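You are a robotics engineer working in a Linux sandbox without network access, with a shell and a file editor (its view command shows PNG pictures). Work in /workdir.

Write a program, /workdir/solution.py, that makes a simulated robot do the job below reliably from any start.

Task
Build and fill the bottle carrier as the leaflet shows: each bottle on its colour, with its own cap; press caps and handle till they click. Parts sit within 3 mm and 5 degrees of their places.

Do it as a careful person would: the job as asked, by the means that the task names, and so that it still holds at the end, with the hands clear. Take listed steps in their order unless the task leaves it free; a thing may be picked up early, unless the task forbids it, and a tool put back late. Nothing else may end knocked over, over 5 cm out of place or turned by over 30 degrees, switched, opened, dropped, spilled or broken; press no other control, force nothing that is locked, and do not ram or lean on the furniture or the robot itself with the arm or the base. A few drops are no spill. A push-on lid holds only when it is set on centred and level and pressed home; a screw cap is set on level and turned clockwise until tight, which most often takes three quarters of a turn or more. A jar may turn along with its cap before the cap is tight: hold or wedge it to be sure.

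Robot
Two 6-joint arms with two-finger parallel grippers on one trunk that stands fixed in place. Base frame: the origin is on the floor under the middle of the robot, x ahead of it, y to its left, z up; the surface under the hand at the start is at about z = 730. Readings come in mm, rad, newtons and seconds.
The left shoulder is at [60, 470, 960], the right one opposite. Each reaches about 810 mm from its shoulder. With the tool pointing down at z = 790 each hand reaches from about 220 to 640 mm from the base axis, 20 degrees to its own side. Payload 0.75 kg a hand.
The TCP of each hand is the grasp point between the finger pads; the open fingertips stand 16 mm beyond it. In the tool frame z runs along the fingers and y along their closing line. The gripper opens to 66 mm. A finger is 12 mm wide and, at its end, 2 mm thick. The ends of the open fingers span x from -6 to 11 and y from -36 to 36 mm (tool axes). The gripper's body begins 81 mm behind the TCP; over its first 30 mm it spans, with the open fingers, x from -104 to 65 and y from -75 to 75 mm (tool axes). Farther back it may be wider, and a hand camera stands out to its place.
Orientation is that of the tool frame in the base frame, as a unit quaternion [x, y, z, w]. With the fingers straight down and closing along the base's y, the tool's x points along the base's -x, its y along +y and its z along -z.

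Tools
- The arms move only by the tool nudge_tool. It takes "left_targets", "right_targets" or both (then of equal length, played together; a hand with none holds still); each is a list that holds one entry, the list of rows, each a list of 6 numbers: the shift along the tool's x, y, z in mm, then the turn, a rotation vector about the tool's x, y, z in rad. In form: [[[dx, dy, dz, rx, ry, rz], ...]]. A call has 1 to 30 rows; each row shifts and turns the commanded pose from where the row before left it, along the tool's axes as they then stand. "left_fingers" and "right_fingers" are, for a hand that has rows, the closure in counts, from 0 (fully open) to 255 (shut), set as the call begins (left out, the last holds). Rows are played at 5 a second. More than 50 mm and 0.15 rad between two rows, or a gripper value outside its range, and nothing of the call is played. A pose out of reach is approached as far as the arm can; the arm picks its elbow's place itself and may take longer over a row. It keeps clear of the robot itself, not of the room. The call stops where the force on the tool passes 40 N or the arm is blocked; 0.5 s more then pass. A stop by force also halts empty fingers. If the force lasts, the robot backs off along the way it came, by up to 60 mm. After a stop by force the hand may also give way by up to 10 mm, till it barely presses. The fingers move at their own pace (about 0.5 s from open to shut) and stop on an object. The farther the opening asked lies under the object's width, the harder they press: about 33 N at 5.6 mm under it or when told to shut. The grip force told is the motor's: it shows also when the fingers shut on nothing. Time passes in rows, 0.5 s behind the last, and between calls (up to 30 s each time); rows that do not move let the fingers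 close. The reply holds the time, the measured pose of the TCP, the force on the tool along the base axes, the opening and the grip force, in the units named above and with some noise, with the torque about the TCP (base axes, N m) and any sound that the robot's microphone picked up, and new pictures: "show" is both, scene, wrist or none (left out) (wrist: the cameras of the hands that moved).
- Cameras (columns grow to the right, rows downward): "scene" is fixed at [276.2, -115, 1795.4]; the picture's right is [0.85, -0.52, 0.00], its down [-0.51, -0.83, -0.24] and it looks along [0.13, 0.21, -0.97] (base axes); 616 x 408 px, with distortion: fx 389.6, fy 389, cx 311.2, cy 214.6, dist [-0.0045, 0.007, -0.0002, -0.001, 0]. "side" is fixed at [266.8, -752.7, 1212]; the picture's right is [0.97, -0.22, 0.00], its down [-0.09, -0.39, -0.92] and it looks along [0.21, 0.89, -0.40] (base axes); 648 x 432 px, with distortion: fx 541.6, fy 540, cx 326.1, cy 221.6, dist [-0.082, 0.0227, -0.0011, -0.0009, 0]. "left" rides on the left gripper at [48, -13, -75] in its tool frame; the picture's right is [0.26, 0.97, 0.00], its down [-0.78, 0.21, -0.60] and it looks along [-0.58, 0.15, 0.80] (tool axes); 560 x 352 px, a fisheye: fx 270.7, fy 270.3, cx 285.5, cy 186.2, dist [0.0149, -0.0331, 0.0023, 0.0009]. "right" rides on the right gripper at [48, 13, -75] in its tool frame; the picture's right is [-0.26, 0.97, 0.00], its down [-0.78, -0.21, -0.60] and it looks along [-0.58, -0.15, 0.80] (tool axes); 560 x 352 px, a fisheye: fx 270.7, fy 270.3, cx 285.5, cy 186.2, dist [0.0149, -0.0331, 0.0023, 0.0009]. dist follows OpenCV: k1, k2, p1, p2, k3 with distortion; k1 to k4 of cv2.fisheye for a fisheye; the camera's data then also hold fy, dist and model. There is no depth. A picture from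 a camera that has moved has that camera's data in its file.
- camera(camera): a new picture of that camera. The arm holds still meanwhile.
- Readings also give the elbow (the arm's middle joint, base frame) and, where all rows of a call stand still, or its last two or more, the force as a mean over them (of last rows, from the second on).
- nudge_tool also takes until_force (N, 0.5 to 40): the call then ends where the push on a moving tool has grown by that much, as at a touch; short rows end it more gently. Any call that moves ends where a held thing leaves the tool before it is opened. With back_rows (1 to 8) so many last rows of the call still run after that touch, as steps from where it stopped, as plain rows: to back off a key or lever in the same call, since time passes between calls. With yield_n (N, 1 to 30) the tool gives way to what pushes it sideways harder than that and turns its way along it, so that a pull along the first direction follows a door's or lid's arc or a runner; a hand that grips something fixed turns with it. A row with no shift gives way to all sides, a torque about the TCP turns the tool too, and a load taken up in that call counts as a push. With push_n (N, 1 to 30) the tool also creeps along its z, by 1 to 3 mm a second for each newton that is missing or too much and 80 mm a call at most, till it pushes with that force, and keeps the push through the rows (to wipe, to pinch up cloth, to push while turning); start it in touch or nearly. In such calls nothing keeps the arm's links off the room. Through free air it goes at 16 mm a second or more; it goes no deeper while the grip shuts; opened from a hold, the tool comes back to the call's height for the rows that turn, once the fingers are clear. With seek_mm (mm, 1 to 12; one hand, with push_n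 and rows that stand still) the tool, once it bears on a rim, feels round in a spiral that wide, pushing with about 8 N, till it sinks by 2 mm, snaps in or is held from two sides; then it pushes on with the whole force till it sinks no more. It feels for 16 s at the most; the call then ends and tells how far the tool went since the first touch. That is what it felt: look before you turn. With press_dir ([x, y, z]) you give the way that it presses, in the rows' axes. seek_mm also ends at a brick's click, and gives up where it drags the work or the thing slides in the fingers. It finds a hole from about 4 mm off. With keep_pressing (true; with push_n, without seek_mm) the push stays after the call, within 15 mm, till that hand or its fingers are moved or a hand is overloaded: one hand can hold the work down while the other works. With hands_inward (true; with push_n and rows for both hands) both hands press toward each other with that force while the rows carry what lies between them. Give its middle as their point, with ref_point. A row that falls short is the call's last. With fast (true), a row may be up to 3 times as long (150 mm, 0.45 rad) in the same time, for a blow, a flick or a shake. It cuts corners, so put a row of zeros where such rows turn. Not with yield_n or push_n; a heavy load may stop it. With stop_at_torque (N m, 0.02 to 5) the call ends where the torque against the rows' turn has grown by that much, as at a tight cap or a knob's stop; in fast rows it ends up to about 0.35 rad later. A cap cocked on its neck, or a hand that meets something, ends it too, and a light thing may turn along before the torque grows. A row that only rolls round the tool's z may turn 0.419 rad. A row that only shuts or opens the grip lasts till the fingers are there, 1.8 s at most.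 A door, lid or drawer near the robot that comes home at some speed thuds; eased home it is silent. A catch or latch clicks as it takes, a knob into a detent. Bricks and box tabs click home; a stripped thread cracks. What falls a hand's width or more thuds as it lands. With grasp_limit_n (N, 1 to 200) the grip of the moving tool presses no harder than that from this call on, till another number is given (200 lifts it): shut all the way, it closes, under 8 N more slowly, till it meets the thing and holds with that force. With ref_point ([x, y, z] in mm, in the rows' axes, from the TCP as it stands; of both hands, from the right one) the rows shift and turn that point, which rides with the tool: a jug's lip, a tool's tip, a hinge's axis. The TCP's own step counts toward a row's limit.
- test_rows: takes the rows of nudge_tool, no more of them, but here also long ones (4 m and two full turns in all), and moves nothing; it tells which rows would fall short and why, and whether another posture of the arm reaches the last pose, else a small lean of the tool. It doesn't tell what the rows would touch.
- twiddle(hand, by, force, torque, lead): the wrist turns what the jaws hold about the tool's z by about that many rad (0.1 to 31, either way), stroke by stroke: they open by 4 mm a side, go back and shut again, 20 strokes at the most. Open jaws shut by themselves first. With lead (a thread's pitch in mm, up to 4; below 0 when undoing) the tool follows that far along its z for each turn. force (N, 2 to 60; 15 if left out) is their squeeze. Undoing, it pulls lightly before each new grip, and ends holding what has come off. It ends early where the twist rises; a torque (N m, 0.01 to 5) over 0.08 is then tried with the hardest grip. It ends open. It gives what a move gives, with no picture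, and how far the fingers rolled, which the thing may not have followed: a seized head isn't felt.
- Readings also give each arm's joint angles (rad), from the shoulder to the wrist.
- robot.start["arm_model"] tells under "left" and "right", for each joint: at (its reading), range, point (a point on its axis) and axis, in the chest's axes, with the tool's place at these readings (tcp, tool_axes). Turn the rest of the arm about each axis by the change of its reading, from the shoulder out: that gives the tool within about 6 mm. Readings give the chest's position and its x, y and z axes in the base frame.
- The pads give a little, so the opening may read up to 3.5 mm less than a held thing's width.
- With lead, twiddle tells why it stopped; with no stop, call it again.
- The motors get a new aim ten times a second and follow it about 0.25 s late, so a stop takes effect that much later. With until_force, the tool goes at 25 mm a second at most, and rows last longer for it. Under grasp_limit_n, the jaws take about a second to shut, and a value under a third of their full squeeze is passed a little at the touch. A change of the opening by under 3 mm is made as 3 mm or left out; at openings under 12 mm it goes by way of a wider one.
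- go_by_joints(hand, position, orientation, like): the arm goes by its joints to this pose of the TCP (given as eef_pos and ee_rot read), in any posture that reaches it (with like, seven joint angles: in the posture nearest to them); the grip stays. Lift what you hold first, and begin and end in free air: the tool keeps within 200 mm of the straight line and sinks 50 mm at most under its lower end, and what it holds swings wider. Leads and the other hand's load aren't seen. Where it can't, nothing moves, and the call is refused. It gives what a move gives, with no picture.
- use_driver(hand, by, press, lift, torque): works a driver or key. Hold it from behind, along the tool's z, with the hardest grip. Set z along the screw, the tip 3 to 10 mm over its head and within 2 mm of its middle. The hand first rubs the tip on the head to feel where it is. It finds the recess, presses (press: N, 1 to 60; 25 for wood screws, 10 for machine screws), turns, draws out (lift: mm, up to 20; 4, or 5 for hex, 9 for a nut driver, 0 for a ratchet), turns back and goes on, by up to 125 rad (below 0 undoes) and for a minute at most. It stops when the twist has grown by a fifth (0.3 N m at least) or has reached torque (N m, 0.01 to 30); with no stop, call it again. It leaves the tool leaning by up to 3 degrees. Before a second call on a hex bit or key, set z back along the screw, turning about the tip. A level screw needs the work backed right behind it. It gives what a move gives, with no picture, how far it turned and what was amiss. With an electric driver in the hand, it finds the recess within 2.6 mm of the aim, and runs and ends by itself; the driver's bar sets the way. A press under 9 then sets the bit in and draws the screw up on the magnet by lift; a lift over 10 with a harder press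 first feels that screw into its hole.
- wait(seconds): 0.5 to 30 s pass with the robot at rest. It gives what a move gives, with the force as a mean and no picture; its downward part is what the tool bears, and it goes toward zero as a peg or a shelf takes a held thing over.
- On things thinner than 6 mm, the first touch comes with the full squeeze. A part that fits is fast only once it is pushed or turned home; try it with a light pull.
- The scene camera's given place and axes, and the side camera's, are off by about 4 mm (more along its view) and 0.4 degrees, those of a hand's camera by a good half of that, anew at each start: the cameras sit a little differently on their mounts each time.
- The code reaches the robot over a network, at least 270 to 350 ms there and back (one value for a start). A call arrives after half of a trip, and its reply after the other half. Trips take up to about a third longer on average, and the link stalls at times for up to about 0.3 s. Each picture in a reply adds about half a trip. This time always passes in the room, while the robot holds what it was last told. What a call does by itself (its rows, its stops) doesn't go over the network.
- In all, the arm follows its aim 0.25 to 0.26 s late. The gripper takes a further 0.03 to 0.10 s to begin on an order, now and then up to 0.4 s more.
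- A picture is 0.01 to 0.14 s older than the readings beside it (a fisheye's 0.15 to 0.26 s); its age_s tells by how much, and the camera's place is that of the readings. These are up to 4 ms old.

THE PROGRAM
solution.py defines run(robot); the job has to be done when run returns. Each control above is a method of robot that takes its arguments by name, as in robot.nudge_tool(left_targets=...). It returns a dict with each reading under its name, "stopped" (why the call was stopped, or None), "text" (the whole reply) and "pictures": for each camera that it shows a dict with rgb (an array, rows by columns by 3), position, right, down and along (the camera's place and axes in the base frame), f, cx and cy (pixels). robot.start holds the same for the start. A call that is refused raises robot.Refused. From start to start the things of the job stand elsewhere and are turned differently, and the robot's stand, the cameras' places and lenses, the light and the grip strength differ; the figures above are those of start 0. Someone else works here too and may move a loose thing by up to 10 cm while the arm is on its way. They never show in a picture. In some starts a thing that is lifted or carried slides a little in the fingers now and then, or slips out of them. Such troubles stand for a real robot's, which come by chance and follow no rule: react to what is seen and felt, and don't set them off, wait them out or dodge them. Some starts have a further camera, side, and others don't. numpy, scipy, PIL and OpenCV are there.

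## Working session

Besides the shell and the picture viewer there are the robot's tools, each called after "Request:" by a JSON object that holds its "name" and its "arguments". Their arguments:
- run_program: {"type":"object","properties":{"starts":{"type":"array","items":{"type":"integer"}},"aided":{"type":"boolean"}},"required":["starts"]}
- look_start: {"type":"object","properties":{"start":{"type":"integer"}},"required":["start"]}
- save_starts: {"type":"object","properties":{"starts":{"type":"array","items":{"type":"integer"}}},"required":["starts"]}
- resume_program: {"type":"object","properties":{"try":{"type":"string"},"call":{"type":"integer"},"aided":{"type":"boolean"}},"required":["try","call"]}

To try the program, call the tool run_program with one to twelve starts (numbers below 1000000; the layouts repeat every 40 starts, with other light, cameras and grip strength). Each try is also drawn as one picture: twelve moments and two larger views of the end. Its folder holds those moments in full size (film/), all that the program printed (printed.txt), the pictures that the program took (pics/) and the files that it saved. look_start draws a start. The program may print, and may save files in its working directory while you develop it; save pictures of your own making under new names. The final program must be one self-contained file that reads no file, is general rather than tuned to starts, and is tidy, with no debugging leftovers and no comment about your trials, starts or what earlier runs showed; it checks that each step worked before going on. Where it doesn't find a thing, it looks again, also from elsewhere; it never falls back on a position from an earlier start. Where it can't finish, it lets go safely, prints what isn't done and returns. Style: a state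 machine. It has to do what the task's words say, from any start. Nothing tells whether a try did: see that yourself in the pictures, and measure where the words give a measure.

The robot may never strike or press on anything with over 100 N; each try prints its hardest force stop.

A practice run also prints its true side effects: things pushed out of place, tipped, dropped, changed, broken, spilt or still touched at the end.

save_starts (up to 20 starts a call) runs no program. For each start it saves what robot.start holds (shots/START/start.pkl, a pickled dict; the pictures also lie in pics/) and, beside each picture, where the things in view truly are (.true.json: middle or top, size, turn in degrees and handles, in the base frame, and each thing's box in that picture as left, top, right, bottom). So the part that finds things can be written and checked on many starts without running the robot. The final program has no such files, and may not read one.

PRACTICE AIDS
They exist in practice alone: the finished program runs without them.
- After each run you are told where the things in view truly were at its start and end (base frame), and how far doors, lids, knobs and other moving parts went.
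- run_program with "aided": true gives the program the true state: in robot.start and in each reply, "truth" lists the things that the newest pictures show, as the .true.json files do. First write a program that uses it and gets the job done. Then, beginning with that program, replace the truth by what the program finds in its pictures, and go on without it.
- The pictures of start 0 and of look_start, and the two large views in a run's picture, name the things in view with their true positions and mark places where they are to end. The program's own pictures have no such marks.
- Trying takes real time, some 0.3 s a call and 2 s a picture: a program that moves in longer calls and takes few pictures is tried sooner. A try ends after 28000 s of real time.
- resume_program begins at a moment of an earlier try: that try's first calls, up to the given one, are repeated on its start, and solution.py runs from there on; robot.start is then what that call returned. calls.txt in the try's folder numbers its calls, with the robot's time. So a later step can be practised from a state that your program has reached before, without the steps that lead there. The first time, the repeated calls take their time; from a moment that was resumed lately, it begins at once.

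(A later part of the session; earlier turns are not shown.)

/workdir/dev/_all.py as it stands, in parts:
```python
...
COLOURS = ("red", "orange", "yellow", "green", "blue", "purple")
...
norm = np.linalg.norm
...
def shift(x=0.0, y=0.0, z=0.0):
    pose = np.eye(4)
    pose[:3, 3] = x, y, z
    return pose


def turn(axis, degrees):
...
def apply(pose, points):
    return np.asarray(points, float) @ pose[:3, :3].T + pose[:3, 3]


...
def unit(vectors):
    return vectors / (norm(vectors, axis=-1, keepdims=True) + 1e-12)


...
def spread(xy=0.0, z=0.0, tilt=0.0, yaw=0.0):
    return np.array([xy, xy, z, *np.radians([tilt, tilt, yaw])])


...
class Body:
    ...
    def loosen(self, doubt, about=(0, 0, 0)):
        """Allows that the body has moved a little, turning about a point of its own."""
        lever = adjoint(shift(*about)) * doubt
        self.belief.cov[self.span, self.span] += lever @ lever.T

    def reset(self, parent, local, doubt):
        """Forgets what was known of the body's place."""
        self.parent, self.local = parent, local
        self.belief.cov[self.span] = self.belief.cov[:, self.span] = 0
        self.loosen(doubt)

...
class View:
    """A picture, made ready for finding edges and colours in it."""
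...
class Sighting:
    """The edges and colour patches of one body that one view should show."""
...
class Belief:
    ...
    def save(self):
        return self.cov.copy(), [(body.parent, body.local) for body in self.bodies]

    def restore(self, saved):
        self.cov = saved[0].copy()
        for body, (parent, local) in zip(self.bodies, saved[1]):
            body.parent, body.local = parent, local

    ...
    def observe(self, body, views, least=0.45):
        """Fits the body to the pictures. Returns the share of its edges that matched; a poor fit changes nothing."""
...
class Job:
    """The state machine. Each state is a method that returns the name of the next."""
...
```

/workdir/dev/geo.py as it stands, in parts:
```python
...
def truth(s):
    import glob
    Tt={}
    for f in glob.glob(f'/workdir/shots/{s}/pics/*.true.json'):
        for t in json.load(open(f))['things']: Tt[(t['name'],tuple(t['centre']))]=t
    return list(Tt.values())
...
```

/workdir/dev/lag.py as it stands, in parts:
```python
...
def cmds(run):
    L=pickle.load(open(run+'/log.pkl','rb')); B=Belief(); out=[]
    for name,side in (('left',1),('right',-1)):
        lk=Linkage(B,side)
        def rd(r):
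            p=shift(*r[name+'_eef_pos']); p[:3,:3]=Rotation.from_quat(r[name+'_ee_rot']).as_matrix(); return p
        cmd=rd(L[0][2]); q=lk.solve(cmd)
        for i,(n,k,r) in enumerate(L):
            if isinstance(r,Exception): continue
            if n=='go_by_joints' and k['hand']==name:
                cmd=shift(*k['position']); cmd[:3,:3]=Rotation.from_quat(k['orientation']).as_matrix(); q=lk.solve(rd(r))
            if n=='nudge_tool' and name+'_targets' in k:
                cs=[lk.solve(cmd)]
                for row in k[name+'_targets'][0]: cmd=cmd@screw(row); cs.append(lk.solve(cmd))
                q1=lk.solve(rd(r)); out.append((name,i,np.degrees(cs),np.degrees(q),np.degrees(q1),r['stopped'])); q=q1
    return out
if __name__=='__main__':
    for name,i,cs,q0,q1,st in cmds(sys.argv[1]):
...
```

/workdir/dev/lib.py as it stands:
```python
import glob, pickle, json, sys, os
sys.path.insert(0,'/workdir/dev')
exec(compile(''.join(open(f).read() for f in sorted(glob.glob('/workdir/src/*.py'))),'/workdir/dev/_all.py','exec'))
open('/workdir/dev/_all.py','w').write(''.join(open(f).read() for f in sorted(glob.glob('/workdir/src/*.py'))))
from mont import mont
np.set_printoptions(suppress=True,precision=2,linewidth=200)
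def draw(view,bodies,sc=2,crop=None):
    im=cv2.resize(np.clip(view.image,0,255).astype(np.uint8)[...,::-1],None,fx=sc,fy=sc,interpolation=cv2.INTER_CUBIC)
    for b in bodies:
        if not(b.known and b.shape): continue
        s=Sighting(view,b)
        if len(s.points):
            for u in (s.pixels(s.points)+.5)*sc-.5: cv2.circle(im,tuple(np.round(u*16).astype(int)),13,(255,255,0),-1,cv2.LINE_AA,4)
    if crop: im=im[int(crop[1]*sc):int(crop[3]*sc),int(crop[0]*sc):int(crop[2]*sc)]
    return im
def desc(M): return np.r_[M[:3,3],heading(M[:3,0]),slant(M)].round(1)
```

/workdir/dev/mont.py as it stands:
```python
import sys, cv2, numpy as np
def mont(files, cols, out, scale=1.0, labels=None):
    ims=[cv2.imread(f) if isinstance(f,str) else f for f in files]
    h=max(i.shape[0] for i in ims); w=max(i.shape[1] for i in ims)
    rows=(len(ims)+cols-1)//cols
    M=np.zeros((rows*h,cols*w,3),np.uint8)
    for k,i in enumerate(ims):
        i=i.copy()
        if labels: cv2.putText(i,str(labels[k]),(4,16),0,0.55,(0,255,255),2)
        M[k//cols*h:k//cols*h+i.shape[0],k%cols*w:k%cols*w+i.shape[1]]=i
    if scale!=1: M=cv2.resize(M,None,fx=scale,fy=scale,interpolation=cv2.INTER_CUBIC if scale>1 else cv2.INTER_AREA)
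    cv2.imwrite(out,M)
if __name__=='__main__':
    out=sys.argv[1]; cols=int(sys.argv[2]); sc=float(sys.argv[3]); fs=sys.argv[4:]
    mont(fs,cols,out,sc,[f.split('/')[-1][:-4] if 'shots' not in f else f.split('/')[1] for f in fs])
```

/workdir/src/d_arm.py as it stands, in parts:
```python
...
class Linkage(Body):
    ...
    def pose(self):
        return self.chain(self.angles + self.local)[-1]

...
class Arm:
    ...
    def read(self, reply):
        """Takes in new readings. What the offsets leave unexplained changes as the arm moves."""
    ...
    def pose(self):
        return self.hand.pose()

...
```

Request:
{"name": "run_program", "arguments": {"starts": [1,2,5,8], "aided": true}}

```text
start 1: the program ran to its end; ended at 186 s after 80 calls; force stops 0; side effects: none; picture: runs/011_start1/film.png
truly, at the start (base frame, mm): plywood carrier base middle [578.0, 63.0, 755.0], turned 5.0 degrees; long divider middle [584.0, -193.0, 766.0], turned -96.0 degrees; short divider middle [533.0, -143.0, 766.0], turned -96.0 degrees; short divider middle [479.0, -138.0, 766.0], turned -96.0 degrees; picnic name plate middle [491.0, -262.0, 765.0], turned -96.0 degrees; red juice bottle middle [575.0, 375.0, 789.0], turned -90.0 degrees; orange juice bottle middle [652.0, 451.0, 789.0], turned -90.0 degrees; yellow juice bottle middle [575.0, 299.0, 789.0], turned -90.0 degrees; green juice bottle middle [652.0, 299.0, 789.0], turned -90.0 degrees; blue juice bottle middle [575.0, 451.0, 789.0], turned -90.0 degrees; purple juice bottle middle [652.0, 375.0, 789.0], turned -90.0 degrees; red juice cap middle [497.0, 299.0, 744.0], turned 107.0 degrees; orange juice cap middle [377.0, 278.0, 738.0], turned 72.0 degrees; yellow juice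 cap middle [517.0, 463.0, 744.0], turned 97.0 degrees; green juice cap middle [465.0, 463.0, 744.0], turned -90.0 degrees; blue juice cap middle [513.0, 357.0, 744.0], turned -90.0 degrees
truly, at the end (base frame, mm): plywood carrier base middle [355.0, 67.0, 755.0], turned 71.0 degrees; long divider middle [584.0, -193.0, 766.0], turned -96.0 degrees; short divider middle [533.0, -143.0, 766.0], turned -96.0 degrees; short divider middle [479.0, -138.0, 766.0], turned -96.0 degrees; picnic name plate middle [491.0, -262.0, 765.0], turned -96.0 degrees; red juice bottle middle [575.0, 375.0, 789.0], turned -90.0 degrees; orange juice bottle middle [652.0, 451.0, 789.0], turned -90.0 degrees; yellow juice bottle middle [575.0, 299.0, 789.0], turned -90.0 degrees; green juice bottle middle [652.0, 299.0, 789.0], turned -90.0 degrees; blue juice bottle middle [575.0, 451.0, 789.0], turned -90.0 degrees; purple juice bottle middle [652.0, 375.0, 789.0], turned -90.0 degrees; red juice cap middle [497.0, 299.0, 744.0], turned 107.0 degrees; orange juice cap middle [377.0, 278.0, 738.0], turned 72.0 degrees; yellow juice cap middle [517.0, 463.0, 744.0], turned 97.0 degrees; green juice cap middle [465.0, 463.0, 744.0], turned -90.0 degrees; blue juice cap middle [513.0, 357.0, 744.0], turned -90.0 degrees

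start 2: the program ran to its end; ended at 120 s after 55 calls; force stops 0; side effects: none; picture: runs/011_start2/film.png
truly, at the start (base frame, mm): plywood carrier base middle [530.0, 72.0, 755.0], turned -173.0 degrees; long divider middle [521.0, -169.0, 766.0], turned -91.0 degrees; short divider middle [467.0, -123.0, 766.0], turned -91.0 degrees; short divider middle [412.0, -122.0, 766.0], turned -91.0 degrees; picnic name plate middle [435.0, -246.0, 765.0], turned -91.0 degrees; red juice bottle middle [525.0, 375.0, 789.0], turned -90.0 degrees; orange juice bottle middle [602.0, 451.0, 789.0], turned -90.0 degrees; yellow juice bottle middle [525.0, 299.0, 789.0], turned -90.0 degrees; green juice bottle middle [602.0, 299.0, 789.0], turned -90.0 degrees; blue juice bottle middle [525.0, 451.0, 789.0], turned -90.0 degrees; purple juice bottle middle [602.0, 375.0, 789.0], turned -90.0 degrees; red juice cap middle [463.0, 287.0, 744.0], turned -90.0 degrees; orange juice cap middle [239.0, 312.0, 738.0], turned 112.0 degrees; yellow juice cap middle [463.0, 427.0, 744.0], turned -90.0 degrees; green juice cap middle [415.0, 463.0, 744.0], turned -90.0 degrees; blue juice cap middle [463.0, 357.0, 744.0], turned -90.0 degrees
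truly, at the end (base frame, mm): plywood carrier base middle [275.0, 14.0, 755.0], turned -93.0 degrees; long divider middle [521.0, -169.0, 766.0], turned -91.0 degrees; short divider middle [467.0, -123.0, 766.0], turned -91.0 degrees; short divider middle [412.0, -122.0, 766.0], turned -91.0 degrees; picnic name plate middle [435.0, -246.0, 765.0], turned -91.0 degrees; red juice bottle middle [525.0, 375.0, 789.0], turned -90.0 degrees; orange juice bottle middle [602.0, 451.0, 789.0], turned -90.0 degrees; yellow juice bottle middle [525.0, 299.0, 789.0], turned -90.0 degrees; green juice bottle middle [602.0, 299.0, 789.0], turned -90.0 degrees; blue juice bottle middle [525.0, 451.0, 789.0], turned -90.0 degrees; purple juice bottle middle [602.0, 375.0, 789.0], turned -90.0 degrees; red juice cap middle [463.0, 287.0, 744.0], turned -90.0 degrees; orange juice cap middle [239.0, 312.0, 738.0], turned 112.0 degrees; yellow juice cap middle [463.0, 427.0, 744.0], turned -90.0 degrees; green juice cap middle [415.0, 463.0, 744.0], turned -90.0 degrees; blue juice cap middle [463.0, 357.0, 744.0], turned -90.0 degrees

start 5: the program ran to its end; ended at 119 s after 54 calls; force stops 0; side effects: none; picture: runs/011_start5/film.png
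truly, at the start (base frame, mm): plywood carrier base middle [518.0, 18.0, 755.0], turned -12.0 degrees; long divider middle [528.0, -281.0, 766.0], turned -87.0 degrees; short divider middle [470.0, -240.0, 766.0], turned -87.0 degrees; short divider middle [415.0, -243.0, 766.0], turned -87.0 degrees; picnic name plate middle [448.0, -365.0, 765.0], turned -87.0 degrees; red juice bottle middle [525.0, 275.0, 789.0], turned -90.0 degrees; orange juice bottle middle [602.0, 351.0, 789.0], turned -90.0 degrees; yellow juice bottle middle [525.0, 199.0, 789.0], turned -90.0 degrees; green juice bottle middle [602.0, 199.0, 789.0], turned -90.0 degrees; blue juice bottle middle [499.0, 361.0, 789.0], turned 137.0 degrees; purple juice bottle middle [602.0, 275.0, 789.0], turned -90.0 degrees; red juice cap middle [463.0, 187.0, 744.0], turned -90.0 degrees; orange juice cap middle [300.0, 181.0, 738.0], turned 177.0 degrees; yellow juice cap middle [430.0, 309.0, 744.0], turned 75.0 degrees; green juice cap middle [384.0, 416.0, 738.0], turned -104.0 degrees; blue juice cap middle [463.0, 257.0, 744.0], turned -90.0 degrees
truly, at the end (base frame, mm): plywood carrier base middle [296.0, 16.0, 755.0], turned -87.0 degrees; long divider middle [528.0, -281.0, 766.0], turned -87.0 degrees; short divider middle [470.0, -240.0, 766.0], turned -87.0 degrees; short divider middle [415.0, -243.0, 766.0], turned -87.0 degrees; picnic name plate middle [448.0, -365.0, 765.0], turned -87.0 degrees; red juice bottle middle [525.0, 275.0, 789.0], turned -90.0 degrees; orange juice bottle middle [602.0, 351.0, 789.0], turned -90.0 degrees; yellow juice bottle middle [525.0, 199.0, 789.0], turned -90.0 degrees; green juice bottle middle [602.0, 199.0, 789.0], turned -90.0 degrees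; blue juice bottle middle [499.0, 361.0, 789.0], turned 137.0 degrees; purple juice bottle middle [602.0, 275.0, 789.0], turned -90.0 degrees; red juice cap middle [463.0, 187.0, 744.0], turned -90.0 degrees; orange juice cap middle [300.0, 181.0, 738.0], turned 177.0 degrees; yellow juice cap middle [430.0, 309.0, 744.0], turned 75.0 degrees; green juice cap middle [384.0, 416.0, 738.0], turned -104.0 degrees; blue juice cap middle [463.0, 257.0, 744.0], turned -90.0 degrees

start 8: the program ran to its end; ended at 113 s after 54 calls; force stops 0; side effects: none; picture: runs/011_start8/film.png
truly, at the start (base frame, mm): plywood carrier base middle [470.0, -12.0, 755.0], turned 2.0 degrees; long divider middle [575.0, -298.0, 766.0], turned -96.0 degrees; short divider middle [525.0, -248.0, 766.0], turned -96.0 degrees; short divider middle [470.0, -242.0, 766.0], turned -96.0 degrees; picnic name plate middle [482.0, -367.0, 765.0], turned -96.0 degrees; red juice bottle middle [575.0, 275.0, 789.0], turned -90.0 degrees; orange juice bottle middle [652.0, 351.0, 789.0], turned -90.0 degrees; yellow juice bottle middle [575.0, 199.0, 789.0], turned -90.0 degrees; green juice bottle middle [652.0, 199.0, 789.0], turned -90.0 degrees; blue juice bottle middle [575.0, 351.0, 789.0], turned -90.0 degrees; purple juice bottle middle [652.0, 275.0, 789.0], turned -90.0 degrees; red juice cap middle [513.0, 187.0, 744.0], turned -90.0 degrees; orange juice cap middle [465.0, 223.0, 744.0], turned -90.0 degrees; yellow juice cap middle [426.0, 413.0, 738.0], turned -10.0 degrees; green juice cap middle [465.0, 363.0, 744.0], turned -90.0 degrees; blue juice cap middle [513.0, 257.0, 744.0], turned -90.0 degrees
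truly, at the end (base frame, mm): plywood carrier base middle [289.0, -6.0, 755.0], turned -87.0 degrees; long divider middle [575.0, -298.0, 766.0], turned -96.0 degrees; short divider middle [525.0, -248.0, 766.0], turned -96.0 degrees; short divider middle [470.0, -242.0, 766.0], turned -96.0 degrees; picnic name plate middle [482.0, -367.0, 765.0], turned -96.0 degrees; red juice bottle middle [575.0, 275.0, 789.0], turned -90.0 degrees; orange juice bottle middle [652.0, 351.0, 789.0], turned -90.0 degrees; yellow juice bottle middle [575.0, 199.0, 789.0], turned -90.0 degrees; green juice bottle middle [652.0, 199.0, 789.0], turned -90.0 degrees; blue juice bottle middle [575.0, 351.0, 789.0], turned -90.0 degrees; purple juice bottle middle [652.0, 275.0, 789.0], turned -90.0 degrees; red juice cap middle [513.0, 187.0, 744.0], turned -90.0 degrees; orange juice cap middle [465.0, 223.0, 744.0], turned -90.0 degrees; yellow juice cap middle [426.0, 413.0, 738.0], turned -10.0 degrees; green juice cap middle [465.0, 363.0, 744.0], turned -90.0 degrees; blue juice cap middle [513.0, 257.0, 744.0], turned -90.0 degrees
```

```bash
cd /workdir; cat runs/011_start*/printed.txt; grep -v "obs\|END" runs/011_start1/out.txt | sed -n 10,90p | cut -c1-150; cat > dev/ev.py <<'E'
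"""errors of END estimates against truth (aided runs)"""
from lib import *
import re
def truth_of(run,end=True):
    L=pickle.load(open(run+'/log.pkl','rb')); T={}
    for n,k,r in L:
        if isinstance(r,dict) and r.get('truth'):
            for t in r['truth']:
                key=t['name']
                if 'short' in key: continue
                T[key]=t
    return T
KEY={'carrier':'base','long divider':'long','name plate':'plate','handle':'handle'}
def err(name,d,T):
    k=KEY.get(name,name.replace(' ',' juice '))
    t=[t for n,t in T.items() if k in n]
    if not t: return None
    t=t[0]; c=np.array(t['centre'][:2])
    if name=='carrier': c=apply(shift(*c)@turn('z',t['yaw']),(0,4.5,0))[:2]
    return d[:2]-c
if __name__=='__main__':
  for run in sys.argv[1:]:
    T=truth_of(run); out=[]
    for l in open(run+'/out.txt'):
        m=re.match(r'END (.*?) \[(.*?)\]',l)
        if m:
            e=err(m[1],np.array(m[2].split(),float),T)
            if e is not None: out.append(f"{''.join(w[:2] for w in m[1].split())}({e[0]:.0f},{e[1]:.0f})")
    print(run,' '.join(out))
E
cd dev; python ev.py ../runs/011_start*
```

```text
   13 l t26 to [452.3 362.  994.8] err [0.6 2.3 1. ] 0.2d F [ 5.1 -1.9  0.7]  
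   15 l t30 to [ 388.6  341.8 1067. ] err [ 0.5  0.5 -1.3] 0.2d F [-4.4  1.9 -3.3]  
   17 l t35 to [ 300.  330. 1000.] err [-0.9 -0.4  0.3] 0.3d F [ 3.2 -2.   2.2]  
   18 r t37 to [ 442.6 -272.5  979.1] err [ 0.4 -0.7  0.1] 0.1d F [-3.2 -2.5 -1. ]  
   20 r t41 to [ 439.8 -111.   948.8] err [ 1.7 -1.1 -1.2] 0.3d F [-4.  -2.8 -0.6]  
== 21 draw  t=41 real=41 cpu=10
   22 r t47 to [ 300. -330. 1000.] err [ 0.3 -2.   0.9] 0.2d F [2.8 1.9 0.9]  
   23 l fingers 100 w 39.9 F 0.0
   24 l t52 to [464.3  78.1 851.1] err [-0.2  1.7 -1.7] 0.5d F [-7.   6.3  0.4]  
   26 l t55 to [464.8  77.7 804. ] err [-0.3  1.3 -1.5] 0.5d F [-0.6 -1.1  1.6]  
   28 l t58 to [465.   77.5 776. ] err [-0.6  1.7 -2.2] 0.5d F [-0.8  1.5  0.7]  
   29 l t59 to [465.   77.5 776. ] err [ 0.4  0.4 -1.5] 0.2d F [ 6.8 -6.2 -2.8]  
   30 l t60 to [465.   77.5 776. ] err [0.7 0.4 0.2] 0.2d F [-0.2  0.7 -3.3]  
   32 l fingers 254 w 7.6 F 27.9
   33 l t67 to [269.  -25.2 779.6] err [ 3.5  3.3 -1.1] 1.3d F [-1.7  5.6  0.6]  c
   34 l fingers 138 w 30.8 F 0.0
   35 l t71 to [271.5 -22.7 848. ] err [-0.3 -0.5  0.5] 0.1d F [ 0.3 -0.6 -3. ]  
   36 l fingers 0 w 65.7 F 0.1
   37 l t75 to [312.2 117.9 895.2] err [-0.4  0.5 -0.8] 0.2d F [ 3.6 -4.7 -0.9]  
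== 38 draw  t=75 real=68 cpu=13
   39 l t80 to [ 300.  330. 1000.] err [ 0.3  0.3 -1.1] 0.4d F [ 2.9 -2.1 -0.4]  
   40 r fingers 100 w 39.9 F 0.0
   41 r t86 to [378.9 -26.  851.6] err [-0.  -0.7  1.1] 0.4d F [-3.9 -5.6  0.3]  
   43 r t90 to [378.8 -26.7 912.6] err [-1.2  1.  -0.5] 0.5d F [ 0.5  0.5 -2.5]  
   44 r t94 to [ 300. -330. 1000.] err [-2.1  1.1 -0.5] 0.2d F [3.  1.8 0.5]  
   45 l t97 to [311.8 117.  895.2] err [-0.4  1.2 -0.1] 0.4d F [-2.5  3.4 -0.7]  
== 46 draw  t=97 real=85 cpu=17
   47 l t102 to [ 300.  330. 1000.] err [ 0.3 -0.9  0.4] 0.4d F [ 4.5 -2.8  1.1]  
   48 r fingers 100 w 39.9 F 0.1
   49 r t107 to [379.3 -26.  851.6] err [ 0.7 -0.8 -0.4] 0.2d F [-4.9 -5.4  0.3]  
   51 r t111 to [380.  -26.8 911.2] err [-0.1 -0.1 -0.6] 0.4d F [ 0.   0.8 -2.2]  
   52 r t115 to [ 300. -330. 1000.] err [-0.5  0.2  0.4] 0.2d F [3.6 2.4 0.2]  
   53 l t118 to [312.1 116.9 895.2] err [-0.7  0.8 -1. ] 0.3d F [-2.4  3.   0.8]  
== 54 draw  t=118 real=101 cpu=20
   55 l t123 to [ 300.  330. 1000.] err [-0.   0.9  0.6] 0.4d F [ 3.1 -1.2  1. ]  
   56 r fingers 100 w 39.9 F 0.0
   57 r t128 to [379.1 -25.9 851.6] err [-0.9  0.7 -0.7] 0.2d F [-4.1 -5.1  0.5]  
   59 r t132 to [378.2 -25.2 910.8] err [-0.4  1.  -0.1] 0.3d F [ 0.5  1.8 -2.8]  
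   60 r t136 to [ 300. -330. 1000.] err [ 0.9 -1.1  0.7] 0.6d F [ 2.3  2.3 -0.3]  
   61 l t139 to [311.8 117.  895.2] err [ 1.5 -0.8  0.7] 0.5d F [-3.3  3.1  0.2]  
== 62 draw  t=139 real=116 cpu=24
   63 l t144 to [ 300.  330. 1000.] err [-0.6 -1.9 -0.5] 0.4d F [ 3.3 -2.2  0.8]  
   64 r fingers 100 w 39.9 F 0.0
   65 r t149 to [378.8 -25.6 851.6] err [-1.2 -1.2  0.2] 0.2d F [-4.  -5.8 -0.3]  
   67 r t154 to [380.9 -27.7 904.7] err [-0.1  1.3 -0. ] 0.4d F [ 0.8  0.8 -2.4]  
   68 r t157 to [ 300. -330. 1000.] err [0.  0.4 1.3] 0.3d F [1.9 1.8 0.8]  
   69 l t160 to [312.5 117.9 895.2] err [ 1.  -0.4  2. ] 0.2d F [-1.9  3.   0.8]  
== 70 draw  t=160 real=131 cpu=27
   71 l t166 to [ 300.  330. 1000.] err [ 0.   1.6 -0.2] 0.3d F [ 3.3 -1.7  0.9]  
   72 r fingers 100 w 39.9 F 0.0
   73 r t171 to [380.  -24.9 851.6] err [-1.1 -0.7 -4.7] 0.3d F [-5.2 -6.4 -0.6]  
   75 r t175 to [378.8 -25.4 905. ] err [-0.3  0.5  0.6] 0.4d F [ 1.   1.4 -3. ]  
   76 r t178 to [ 300. -330. 1000.] err [0.7 1.4 2.8] 0.5d F [3.8 1.2 1.4]  
   77 l t182 to [312.5 117.9 895.2] err [ 1.1 -0.1  0.1] 0.3d F [-2.2  3.2  0.9]  
== 78 draw  t=182 real=146 cpu=30
draw: the carrier cannot be drawn in
== 78 stop  t=182 real=146 cpu=31
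   79 l fingers 0 w 65.7 F 0.1
   80 r fingers 0 w 66.1 F 0.1
../runs/011_start1 ca(-11,-12) lodi(-10,100) napl(-8,105) rebo(0,-17) orbo(5,-19) yebo(-3,-18) grbo(-2,-20) blbo(3,-16) pubo(0,-20) reca(-3,-15) orca(-5,-10) yeca(3,-14) grca(-1,-27) blca(-1,-15)
../runs/011_start2 ca(25,7) lodi(31,15) napl(34,12) rebo(21,35) orbo(18,36) yebo(14,17) grbo(26,30) blbo(17,39) pubo(10,19) reca(14,15) orca(373,151) yeca(9,16) grca(188,-154) blca(12,15)
../runs/011_start5 ca(-3,-1) lodi(-116,-4) napl(-120,-3) rebo(6,4) orbo(3,1) yebo(-1,-3) grbo(-3,-3) blbo(3,6) pubo(-1,-4) reca(-2,-2) orca(395,166) yeca(-1,-2) grca(-0,-1) blca(-1,-2)
../runs/011_start8 ca(1,2) lodi(1,3) napl(1,3) rebo(-0,3) orbo(-0,3) yebo(-0,3) grbo(-0,3) blbo(-0,3) pubo(-1,3) reca(-0,3) orca(-1,3) yeca(-2,3) grca(-1,2) blca(-1,3)
```

```bash
cd /workdir; for s in 1 2 5; do echo $s; grep -v REJ runs/011_start$s/out.txt | grep "carrier\|tray\|orange cap" | head -22 | cut -c7-90; done; python dev/mont.py view/a.jpg 2 0.75 runs/011_start1/ov/0012l.jpg runs/011_start1/ov/0019r.jpg runs/011_start2/ov/0012l.jpg runs/011_start2/ov/0014l.jpg runs/011_start5/ov/0014l.jpg runs/011_start5/ov/0019r.jpg
```

```text
1
obs carrier ['0012l'] q=0.91 [-7.4 -9.9 -0.   0.  -0.  -3.4]
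obs carrier ['0012l'] q=0.91 [-13.2 -33.3  -0.    0.    0.    4. ]
obs blue tray ['0012l'] q=0.61 [ -3.7 -12.9   0.1   0.   -0.   -2.3]
obs blue tray ['0012l'] q=0.61 [ -4.4 -11.9   0.1   0.   -0.   -4.7]
obs white tray ['0012l'] q=0.86 [-1.7 -7.2  0.  -0.   0.   2.2]
obs carrier ['0014l'] q=0.96 [-0.7 -2.6 -0.  -0.   0.  -2. ]
obs white tray ['0014l'] q=0.95 [ 2.8 -0.2 -0.  -0.   0.   0.2]
obs white tray ['0016l'] q=0.93 [-0.3  0.8 -0.   0.   0.   0.2]
obs orange cap ['0016l'] q=0.97 [-1.3  2.   0.  -0.  -0.   0. ]
obs white tray ['0021r'] q=0.62 [-0.9 -4.   0.  -0.  -0.  -0.5]
obs carrier ['0025l'] q=0.88 [ 0.5 -0.2 -0.   0.  -0.   0. ]
obs blue tray ['0025l'] q=0.49 [-0.3 -0.2  0.  -0.  -0.   0.2]
obs carrier ['0025l'] q=0.89 [ 0.1 -0.1 -0.   0.   0.  -0. ]
obs carrier ['0027l'] q=0.86 [ 0.1 -0.2 -0.   0.   0.  -0. ]
obs blue tray ['0027l'] q=0.69 [ 5.5 -4.1  0.  -0.  -0.   2.4]
obs carrier ['0027l'] q=0.86 [ 0.  -0.1 -0.   0.   0.  -0. ]
obs carrier ['0031l'] q=0.81 [ 0.2 -0.1 -0.   0.  -0.   0.1]
obs blue tray ['0031l'] q=0.72 [ 0.6  0.4  0.  -0.  -0.  -0.1]
obs carrier ['0031l'] q=0.83 [ 0.  0. -0.  0. -0.  0.]
obs carrier ['0038l'] q=0.95 [-1.1  0.2 -0.   0.  -0.  -0.5]
obs carrier ['0046l'] q=0.95 [ 0.1 -0.3  0.   0.  -0.   0. ]
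obs carrier ['0054l'] q=0.95 [-0.   0.3  0.   0.  -0.   0.1]
2
obs carrier ['0012l'] q=0.95 [ 4.9 26.3 -0.  -0.   0.   3.3]
obs carrier ['0012l'] q=0.95 [ 4.5 28.9 -0.  -0.   0.  -4.5]
obs blue tray ['0012l'] q=0.86 [ 2.6 -0.6 -0.1  0.  -0.  -0.5]
obs blue tray ['0012l'] q=0.62 [-8.  -4.9 -0.  -0.   0.  -3.3]
obs blue tray ['0012l'] q=0.70 [ 0.6 20.4 -0.  -0.   0.  -2.6]
obs white tray ['0012l'] q=0.96 [-9.6 -6.4 -0.  -0.  -0.  -2.4]
obs carrier ['0014l'] q=0.95 [-1.1 -0.7  0.   0.  -0.   1.5]
obs white tray ['0014l'] q=0.89 [-1.7 -0.1 -0.   0.  -0.   0.4]
obs orange cap ['0014l'] q=0.63 [-0.4 -6.7  0.   0.   0.   0. ]
obs carrier ['0016l'] q=0.92 [-1.9 -2.3  0.   0.   0.   0.5]
obs blue tray ['0016l'] q=0.85 [ 0.3 -0.6  0.   0.   0.  -0. ]
obs white tray ['0016l'] q=0.82 [-0.3  0.  -0.  -0.  -0.   0.2]
obs blue tray ['0019r'] q=0.95 [  9.4 -12.2  -0.    0.    0.   -1.2]
obs carrier ['0025l'] q=0.89 [ 0.2 -0.4 -0.  -0.   0.  -0. ]
obs blue tray ['0025l'] q=0.98 [-0.5  0.  -0.   0.   0.   0. ]
obs carrier ['0025l'] q=0.90 [ 0.1 -0.  -0.   0.   0.  -0. ]
obs carrier ['0027l'] q=0.91 [-0.1 -0.2 -0.  -0.   0.   0. ]
obs blue tray ['0027l'] q=0.95 [-0.   0.1  0.   0.   0.  -0. ]
obs carrier ['0027l'] q=0.91 [-0. -0. -0.  0. -0.  0.]
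obs carrier ['0030l'] q=0.84 [-0.  -0.4 -0.  -0.   0.   0. ]
obs carrier ['0030l'] q=0.86 [-0.  -0.1 -0.  -0.   0.   0. ]
obs carrier ['0039l'] q=0.89 [ 2.5  2.5 -0.   0.   0.  -0.7]
5
obs carrier ['0012l'] q=0.93 [-8.5 -2.9 -0.   0.  -0.  -3.8]
obs carrier ['0012l'] q=0.92 [-15.7  -4.2  -0.    0.   -0.    6.6]
obs blue tray ['0012l'] q=0.62 [-11.3  -1.2   0.    0.   -0.   -1.4]
obs carrier ['0014l'] q=0.90 [ 1.6  2.3 -0.  -0.   0.   1.8]
obs white tray ['0014l'] q=0.97 [-10.2  -2.    0.    0.    0.    0.1]
obs orange cap ['0014l'] q=0.75 [-0.1  4.9 -0.  -0.   0.   0. ]
obs orange cap ['0014l'] q=0.61 [ 1.8  2.3 -0.   0.  -0.   0. ]
obs carrier ['0016l'] q=0.90 [ 0.1  0.1 -0.  -0.  -0.   0. ]
obs white tray ['0016l'] q=0.96 [-2.4 -1.3 -0.  -0.   0.   0.2]
obs carrier ['0019r'] q=0.77 [-2.5 -4.  -0.   0.  -0.  -0.4]
obs blue tray ['0019r'] q=0.60 [ 2.4 -9.2 -0.1 -0.  -0.  -1.2]
obs carrier ['0021r'] q=0.82 [ 0.1  1.1  0.  -0.  -0.   0. ]
obs white tray ['0021r'] q=0.85 [-0.2 -0.5 -0.  -0.  -0.  -0. ]
obs carrier ['0025l'] q=0.84 [-0.1 -0.  -0.  -0.   0.  -0. ]
obs white tray ['0025l'] q=0.83 [ 0.1 -0.2  0.   0.  -0.   0.1]
obs carrier ['0025l'] q=0.85 [ 0.  -0.  -0.  -0.   0.  -0.1]
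obs carrier ['0027l'] q=0.87 [ 0.3 -0.4  0.  -0.  -0.   0. ]
obs white tray ['0027l'] q=1.00 [-0.  -0.2  0.   0.  -0.   0.1]
obs carrier ['0027l'] q=0.85 [ 0.1 -0.1 -0.  -0.   0.   0. ]
obs carrier ['0029l'] q=0.80 [-0.1 -0.2  0.  -0.   0.  -0. ]
obs white tray ['0029l'] q=1.00 [-0.  -0.1  0.   0.  -0.  -0. ]
obs carrier ['0029l'] q=0.79 [-0.  -0.1 -0.  -0.   0.  -0. ]
```

View /workdir/view/a.jpg

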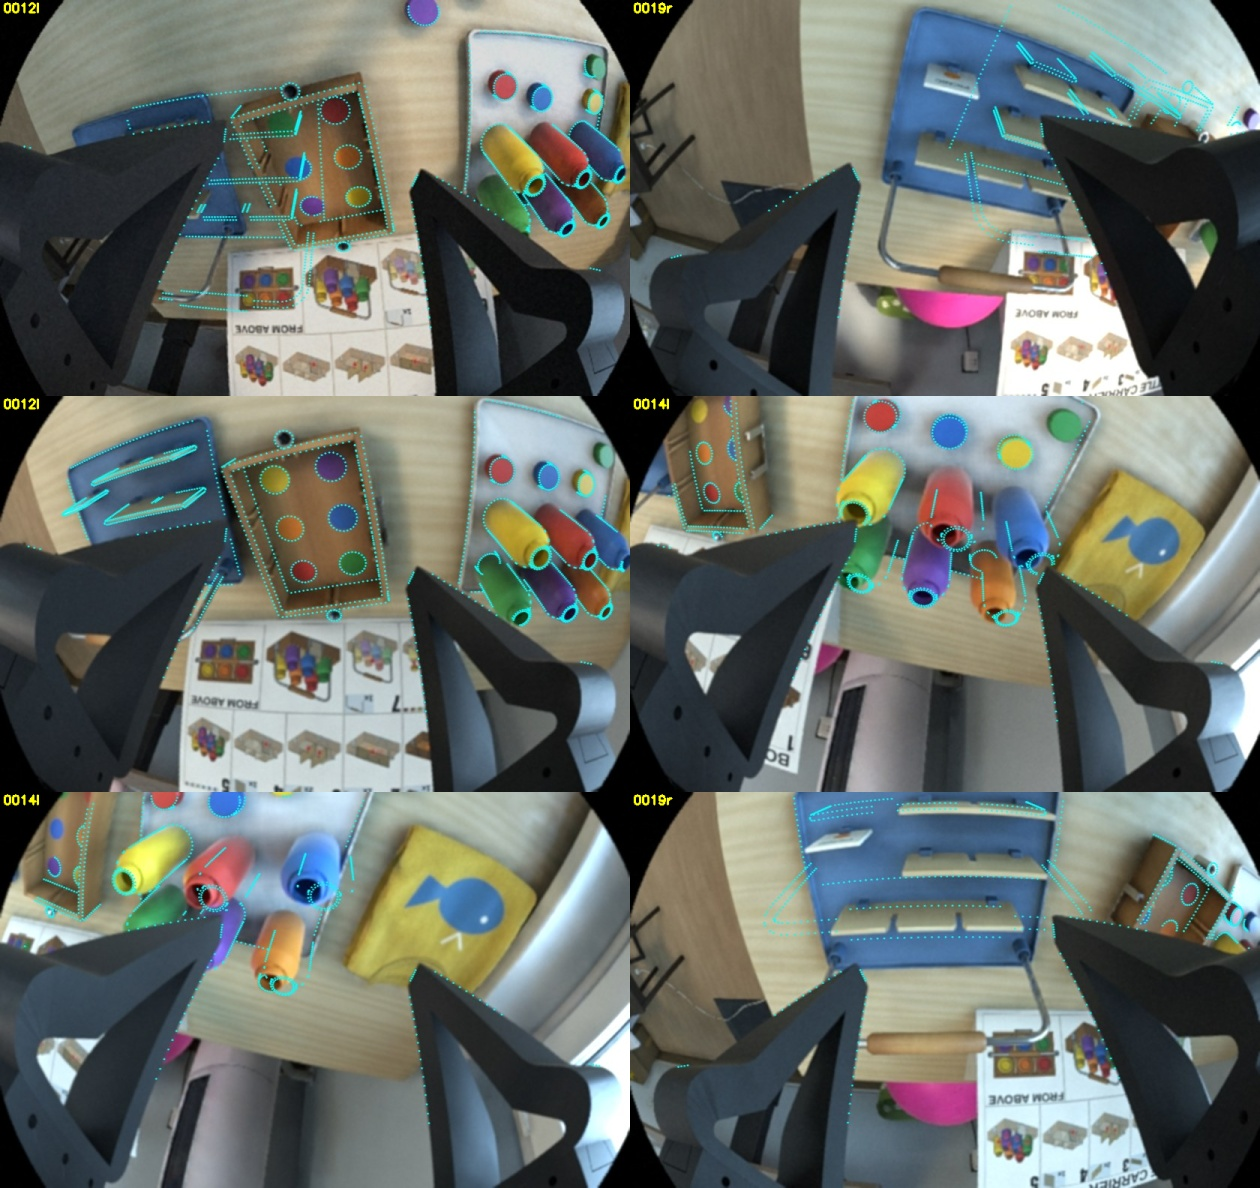

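```bash
cd /workdir/dev; cat > off.py <<'E'
"""offline helpers: job with truth, views of a run"""
from lib import *
from geo import truth
def load(run):
    L=pickle.load(open(run+'/log.pkl','rb'))
    class Rb: start=L[0][2]; Refused=KeyError
    job=Job(Rb); V=[]; last=L[0][2]
    for i,(n,k,r) in enumerate(L[1:],1):
        if n=='camera':
            if k['camera'] in('left','right'): V.append((i,k['camera'],last,r['pictures'][k['camera']]))
        elif isinstance(r,dict): last=r
    return job,V,L
def goto(job,v):
    i,cam,last,pic=v
    for a in job.arms: a.read(last)
    return View(pic,getattr(job,cam).camera)
def truths(run,L):
    s=int(run.rstrip('/').split('start')[-1]); T={}
    for t in truth(s%40): T[t['name']+(str(round(t['centre'][0])) if 'short' in t['name'] else '')]=t
    for n,k,r in L:
        if isinstance(r,dict):
            for t in r.get('truth') or []:
                if 'short' not in t['name']: T.setdefault(t['name'],t)
    return list(T.values())
def true_poses(job,t):
    g=lambda n:[x for x in t if n in x['name']]; P={}
    c=g('base')[0]; P[job.carrier]=shift(*c['centre'][:2],730)@turn('z',c['yaw'])@shift(0,4.5)
    Lg=g('long')[0]; P[job.kit]=shift(*Lg['centre'][:2],730)@turn('z',Lg['yaw'])
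    for p,xy in zip((*job.boards,job.handle),((0,0),(-45,-55),(-45,-110),(78,-85),(0,54.5))): P[p]=P[job.kit]@shift(*xy,6)
    for b,cp,col in zip(job.bottles,job.caps,COLOURS):
        x=g(col+' juice bottle')
        if x: P[b]=shift(*x[0]['centre'][:2],736)
        x=g(col+' juice cap')
        if x: P[cp]=shift(*x[0]['centre'][:2],x[0]['centre'][2]-8)
    return P
E
cat > b1.py <<'E'
from off import *
R={}
for s in (1,2,5,8):
    run=f'../runs/011_start{s}'; job,V,L=load(run); P=true_poses(job,truths(run,L)); B=job.belief
    V=[v for v in V if v[0]<28]
    for b,p in P.items(): b.reset(None,p,spread(0.4,0.1,0.05,0 if isinstance(b,Round) else .4))
    job.handle.loosen(np.array([0,0,0,.03,0,0]))
    prior=B.cov.copy()
    for it in range(2):
        B.cov=prior.copy()
        for v in V:
            w=goto(job,v); a=getattr(job,v[1]); B.observe(a.hand,[w])
            if v[0]>10:
                for b in (job.carrier,*job.caps,job.kit,*job.boards,*job.bottles):
                    if b.known and (len(Sighting(w,b).points)>40): B.observe(b,[w],0.8)
    print(s,[np.degrees(a.linkage.local).round(1) for a in job.arms])
    for v in V[2:]:
        w=goto(job,v)
        for b in (job.carrier,*job.caps,*job.bottles): B.observe(b,[w],0.8) if b.known else 0
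        S=B.save()
        for b in P:
            B.cov[:]=0; b.loosen(spread(5,5,0.05,0)); p0=b.pose(); n=len(Sighting(w,b).points); q=B.observe(b,[w],0.5)
            if q and q>0.5 and n>40:
                eye=w.camera.pose()[:3,3]; c=apply(p0,b.shape.skin.mean(0)); d=b.pose()[:3,3]-p0[:3,3]; u=unit(c-eye); dist=norm(c-eye)
                R.setdefault(b.name.split()[-1],[]).append((100*(d@u)/dist,norm(d-(d@u)*u)/dist*270,q,dist))
            B.restore(S)
for k,r in R.items():
    r=np.array(r); print(k,len(r),'depth% mean',r[:,0].mean().round(2),'sd',r[:,0].std().round(2),'lat px',np.median(r[:,1]).round(2),'q',np.percentile(r[:,2],[10,50,90]).round(2))
E
time python b1.py
```

```text
1 [array([ 0.9, -0.2,  0.4, -2.4, -0.4,  1.8]), array([ 1.2, -0.1,  0.4, -2.4, -1.8, -2.6])]
2 [array([ 0.9, -1.3,  1.8, -3.1, -2.2, -3.3]), array([-0.2,  1. , -1.5, -0.3,  2.4, -1.9])]
5 [array([ 0.8, -0.2,  0.2, -1.9,  0.4, -1.4]), array([ 0.2, -0.4,  0.5,  0.3, -0.7,  1.3])]
8 [array([-0.2,  0.2, -0.4,  0.7,  0.3, -0.8]), array([-0.9,  0.1, -0.3,  2.5,  0.4, -2.6])]
carrier 25 depth% mean 0.09 sd 0.14 lat px 0.14 q [0.84 0.9  0.92]
tray 14 depth% mean -0.08 sd 0.48 lat px 0.67 q [0.9  0.98 1.  ]
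divider 39 depth% mean 0.07 sd 0.36 lat px 0.42 q [0.86 0.96 1.  ]
handle 8 depth% mean 0.41 sd 0.57 lat px 2.08 q [0.75 0.86 0.95]
bottle 87 depth% mean 0.16 sd 0.67 lat px 0.47 q [0.72 0.8  0.89]
cap 47 depth% mean 0.58 sd 0.57 lat px 0.12 q [0.8  0.92 0.98]
plate 7 depth% mean 0.02 sd 0.29 lat px 0.47 q [0.83 0.95 0.98]
real	1m8.883s
user	2m8.845s
sys	0m0.491s
```

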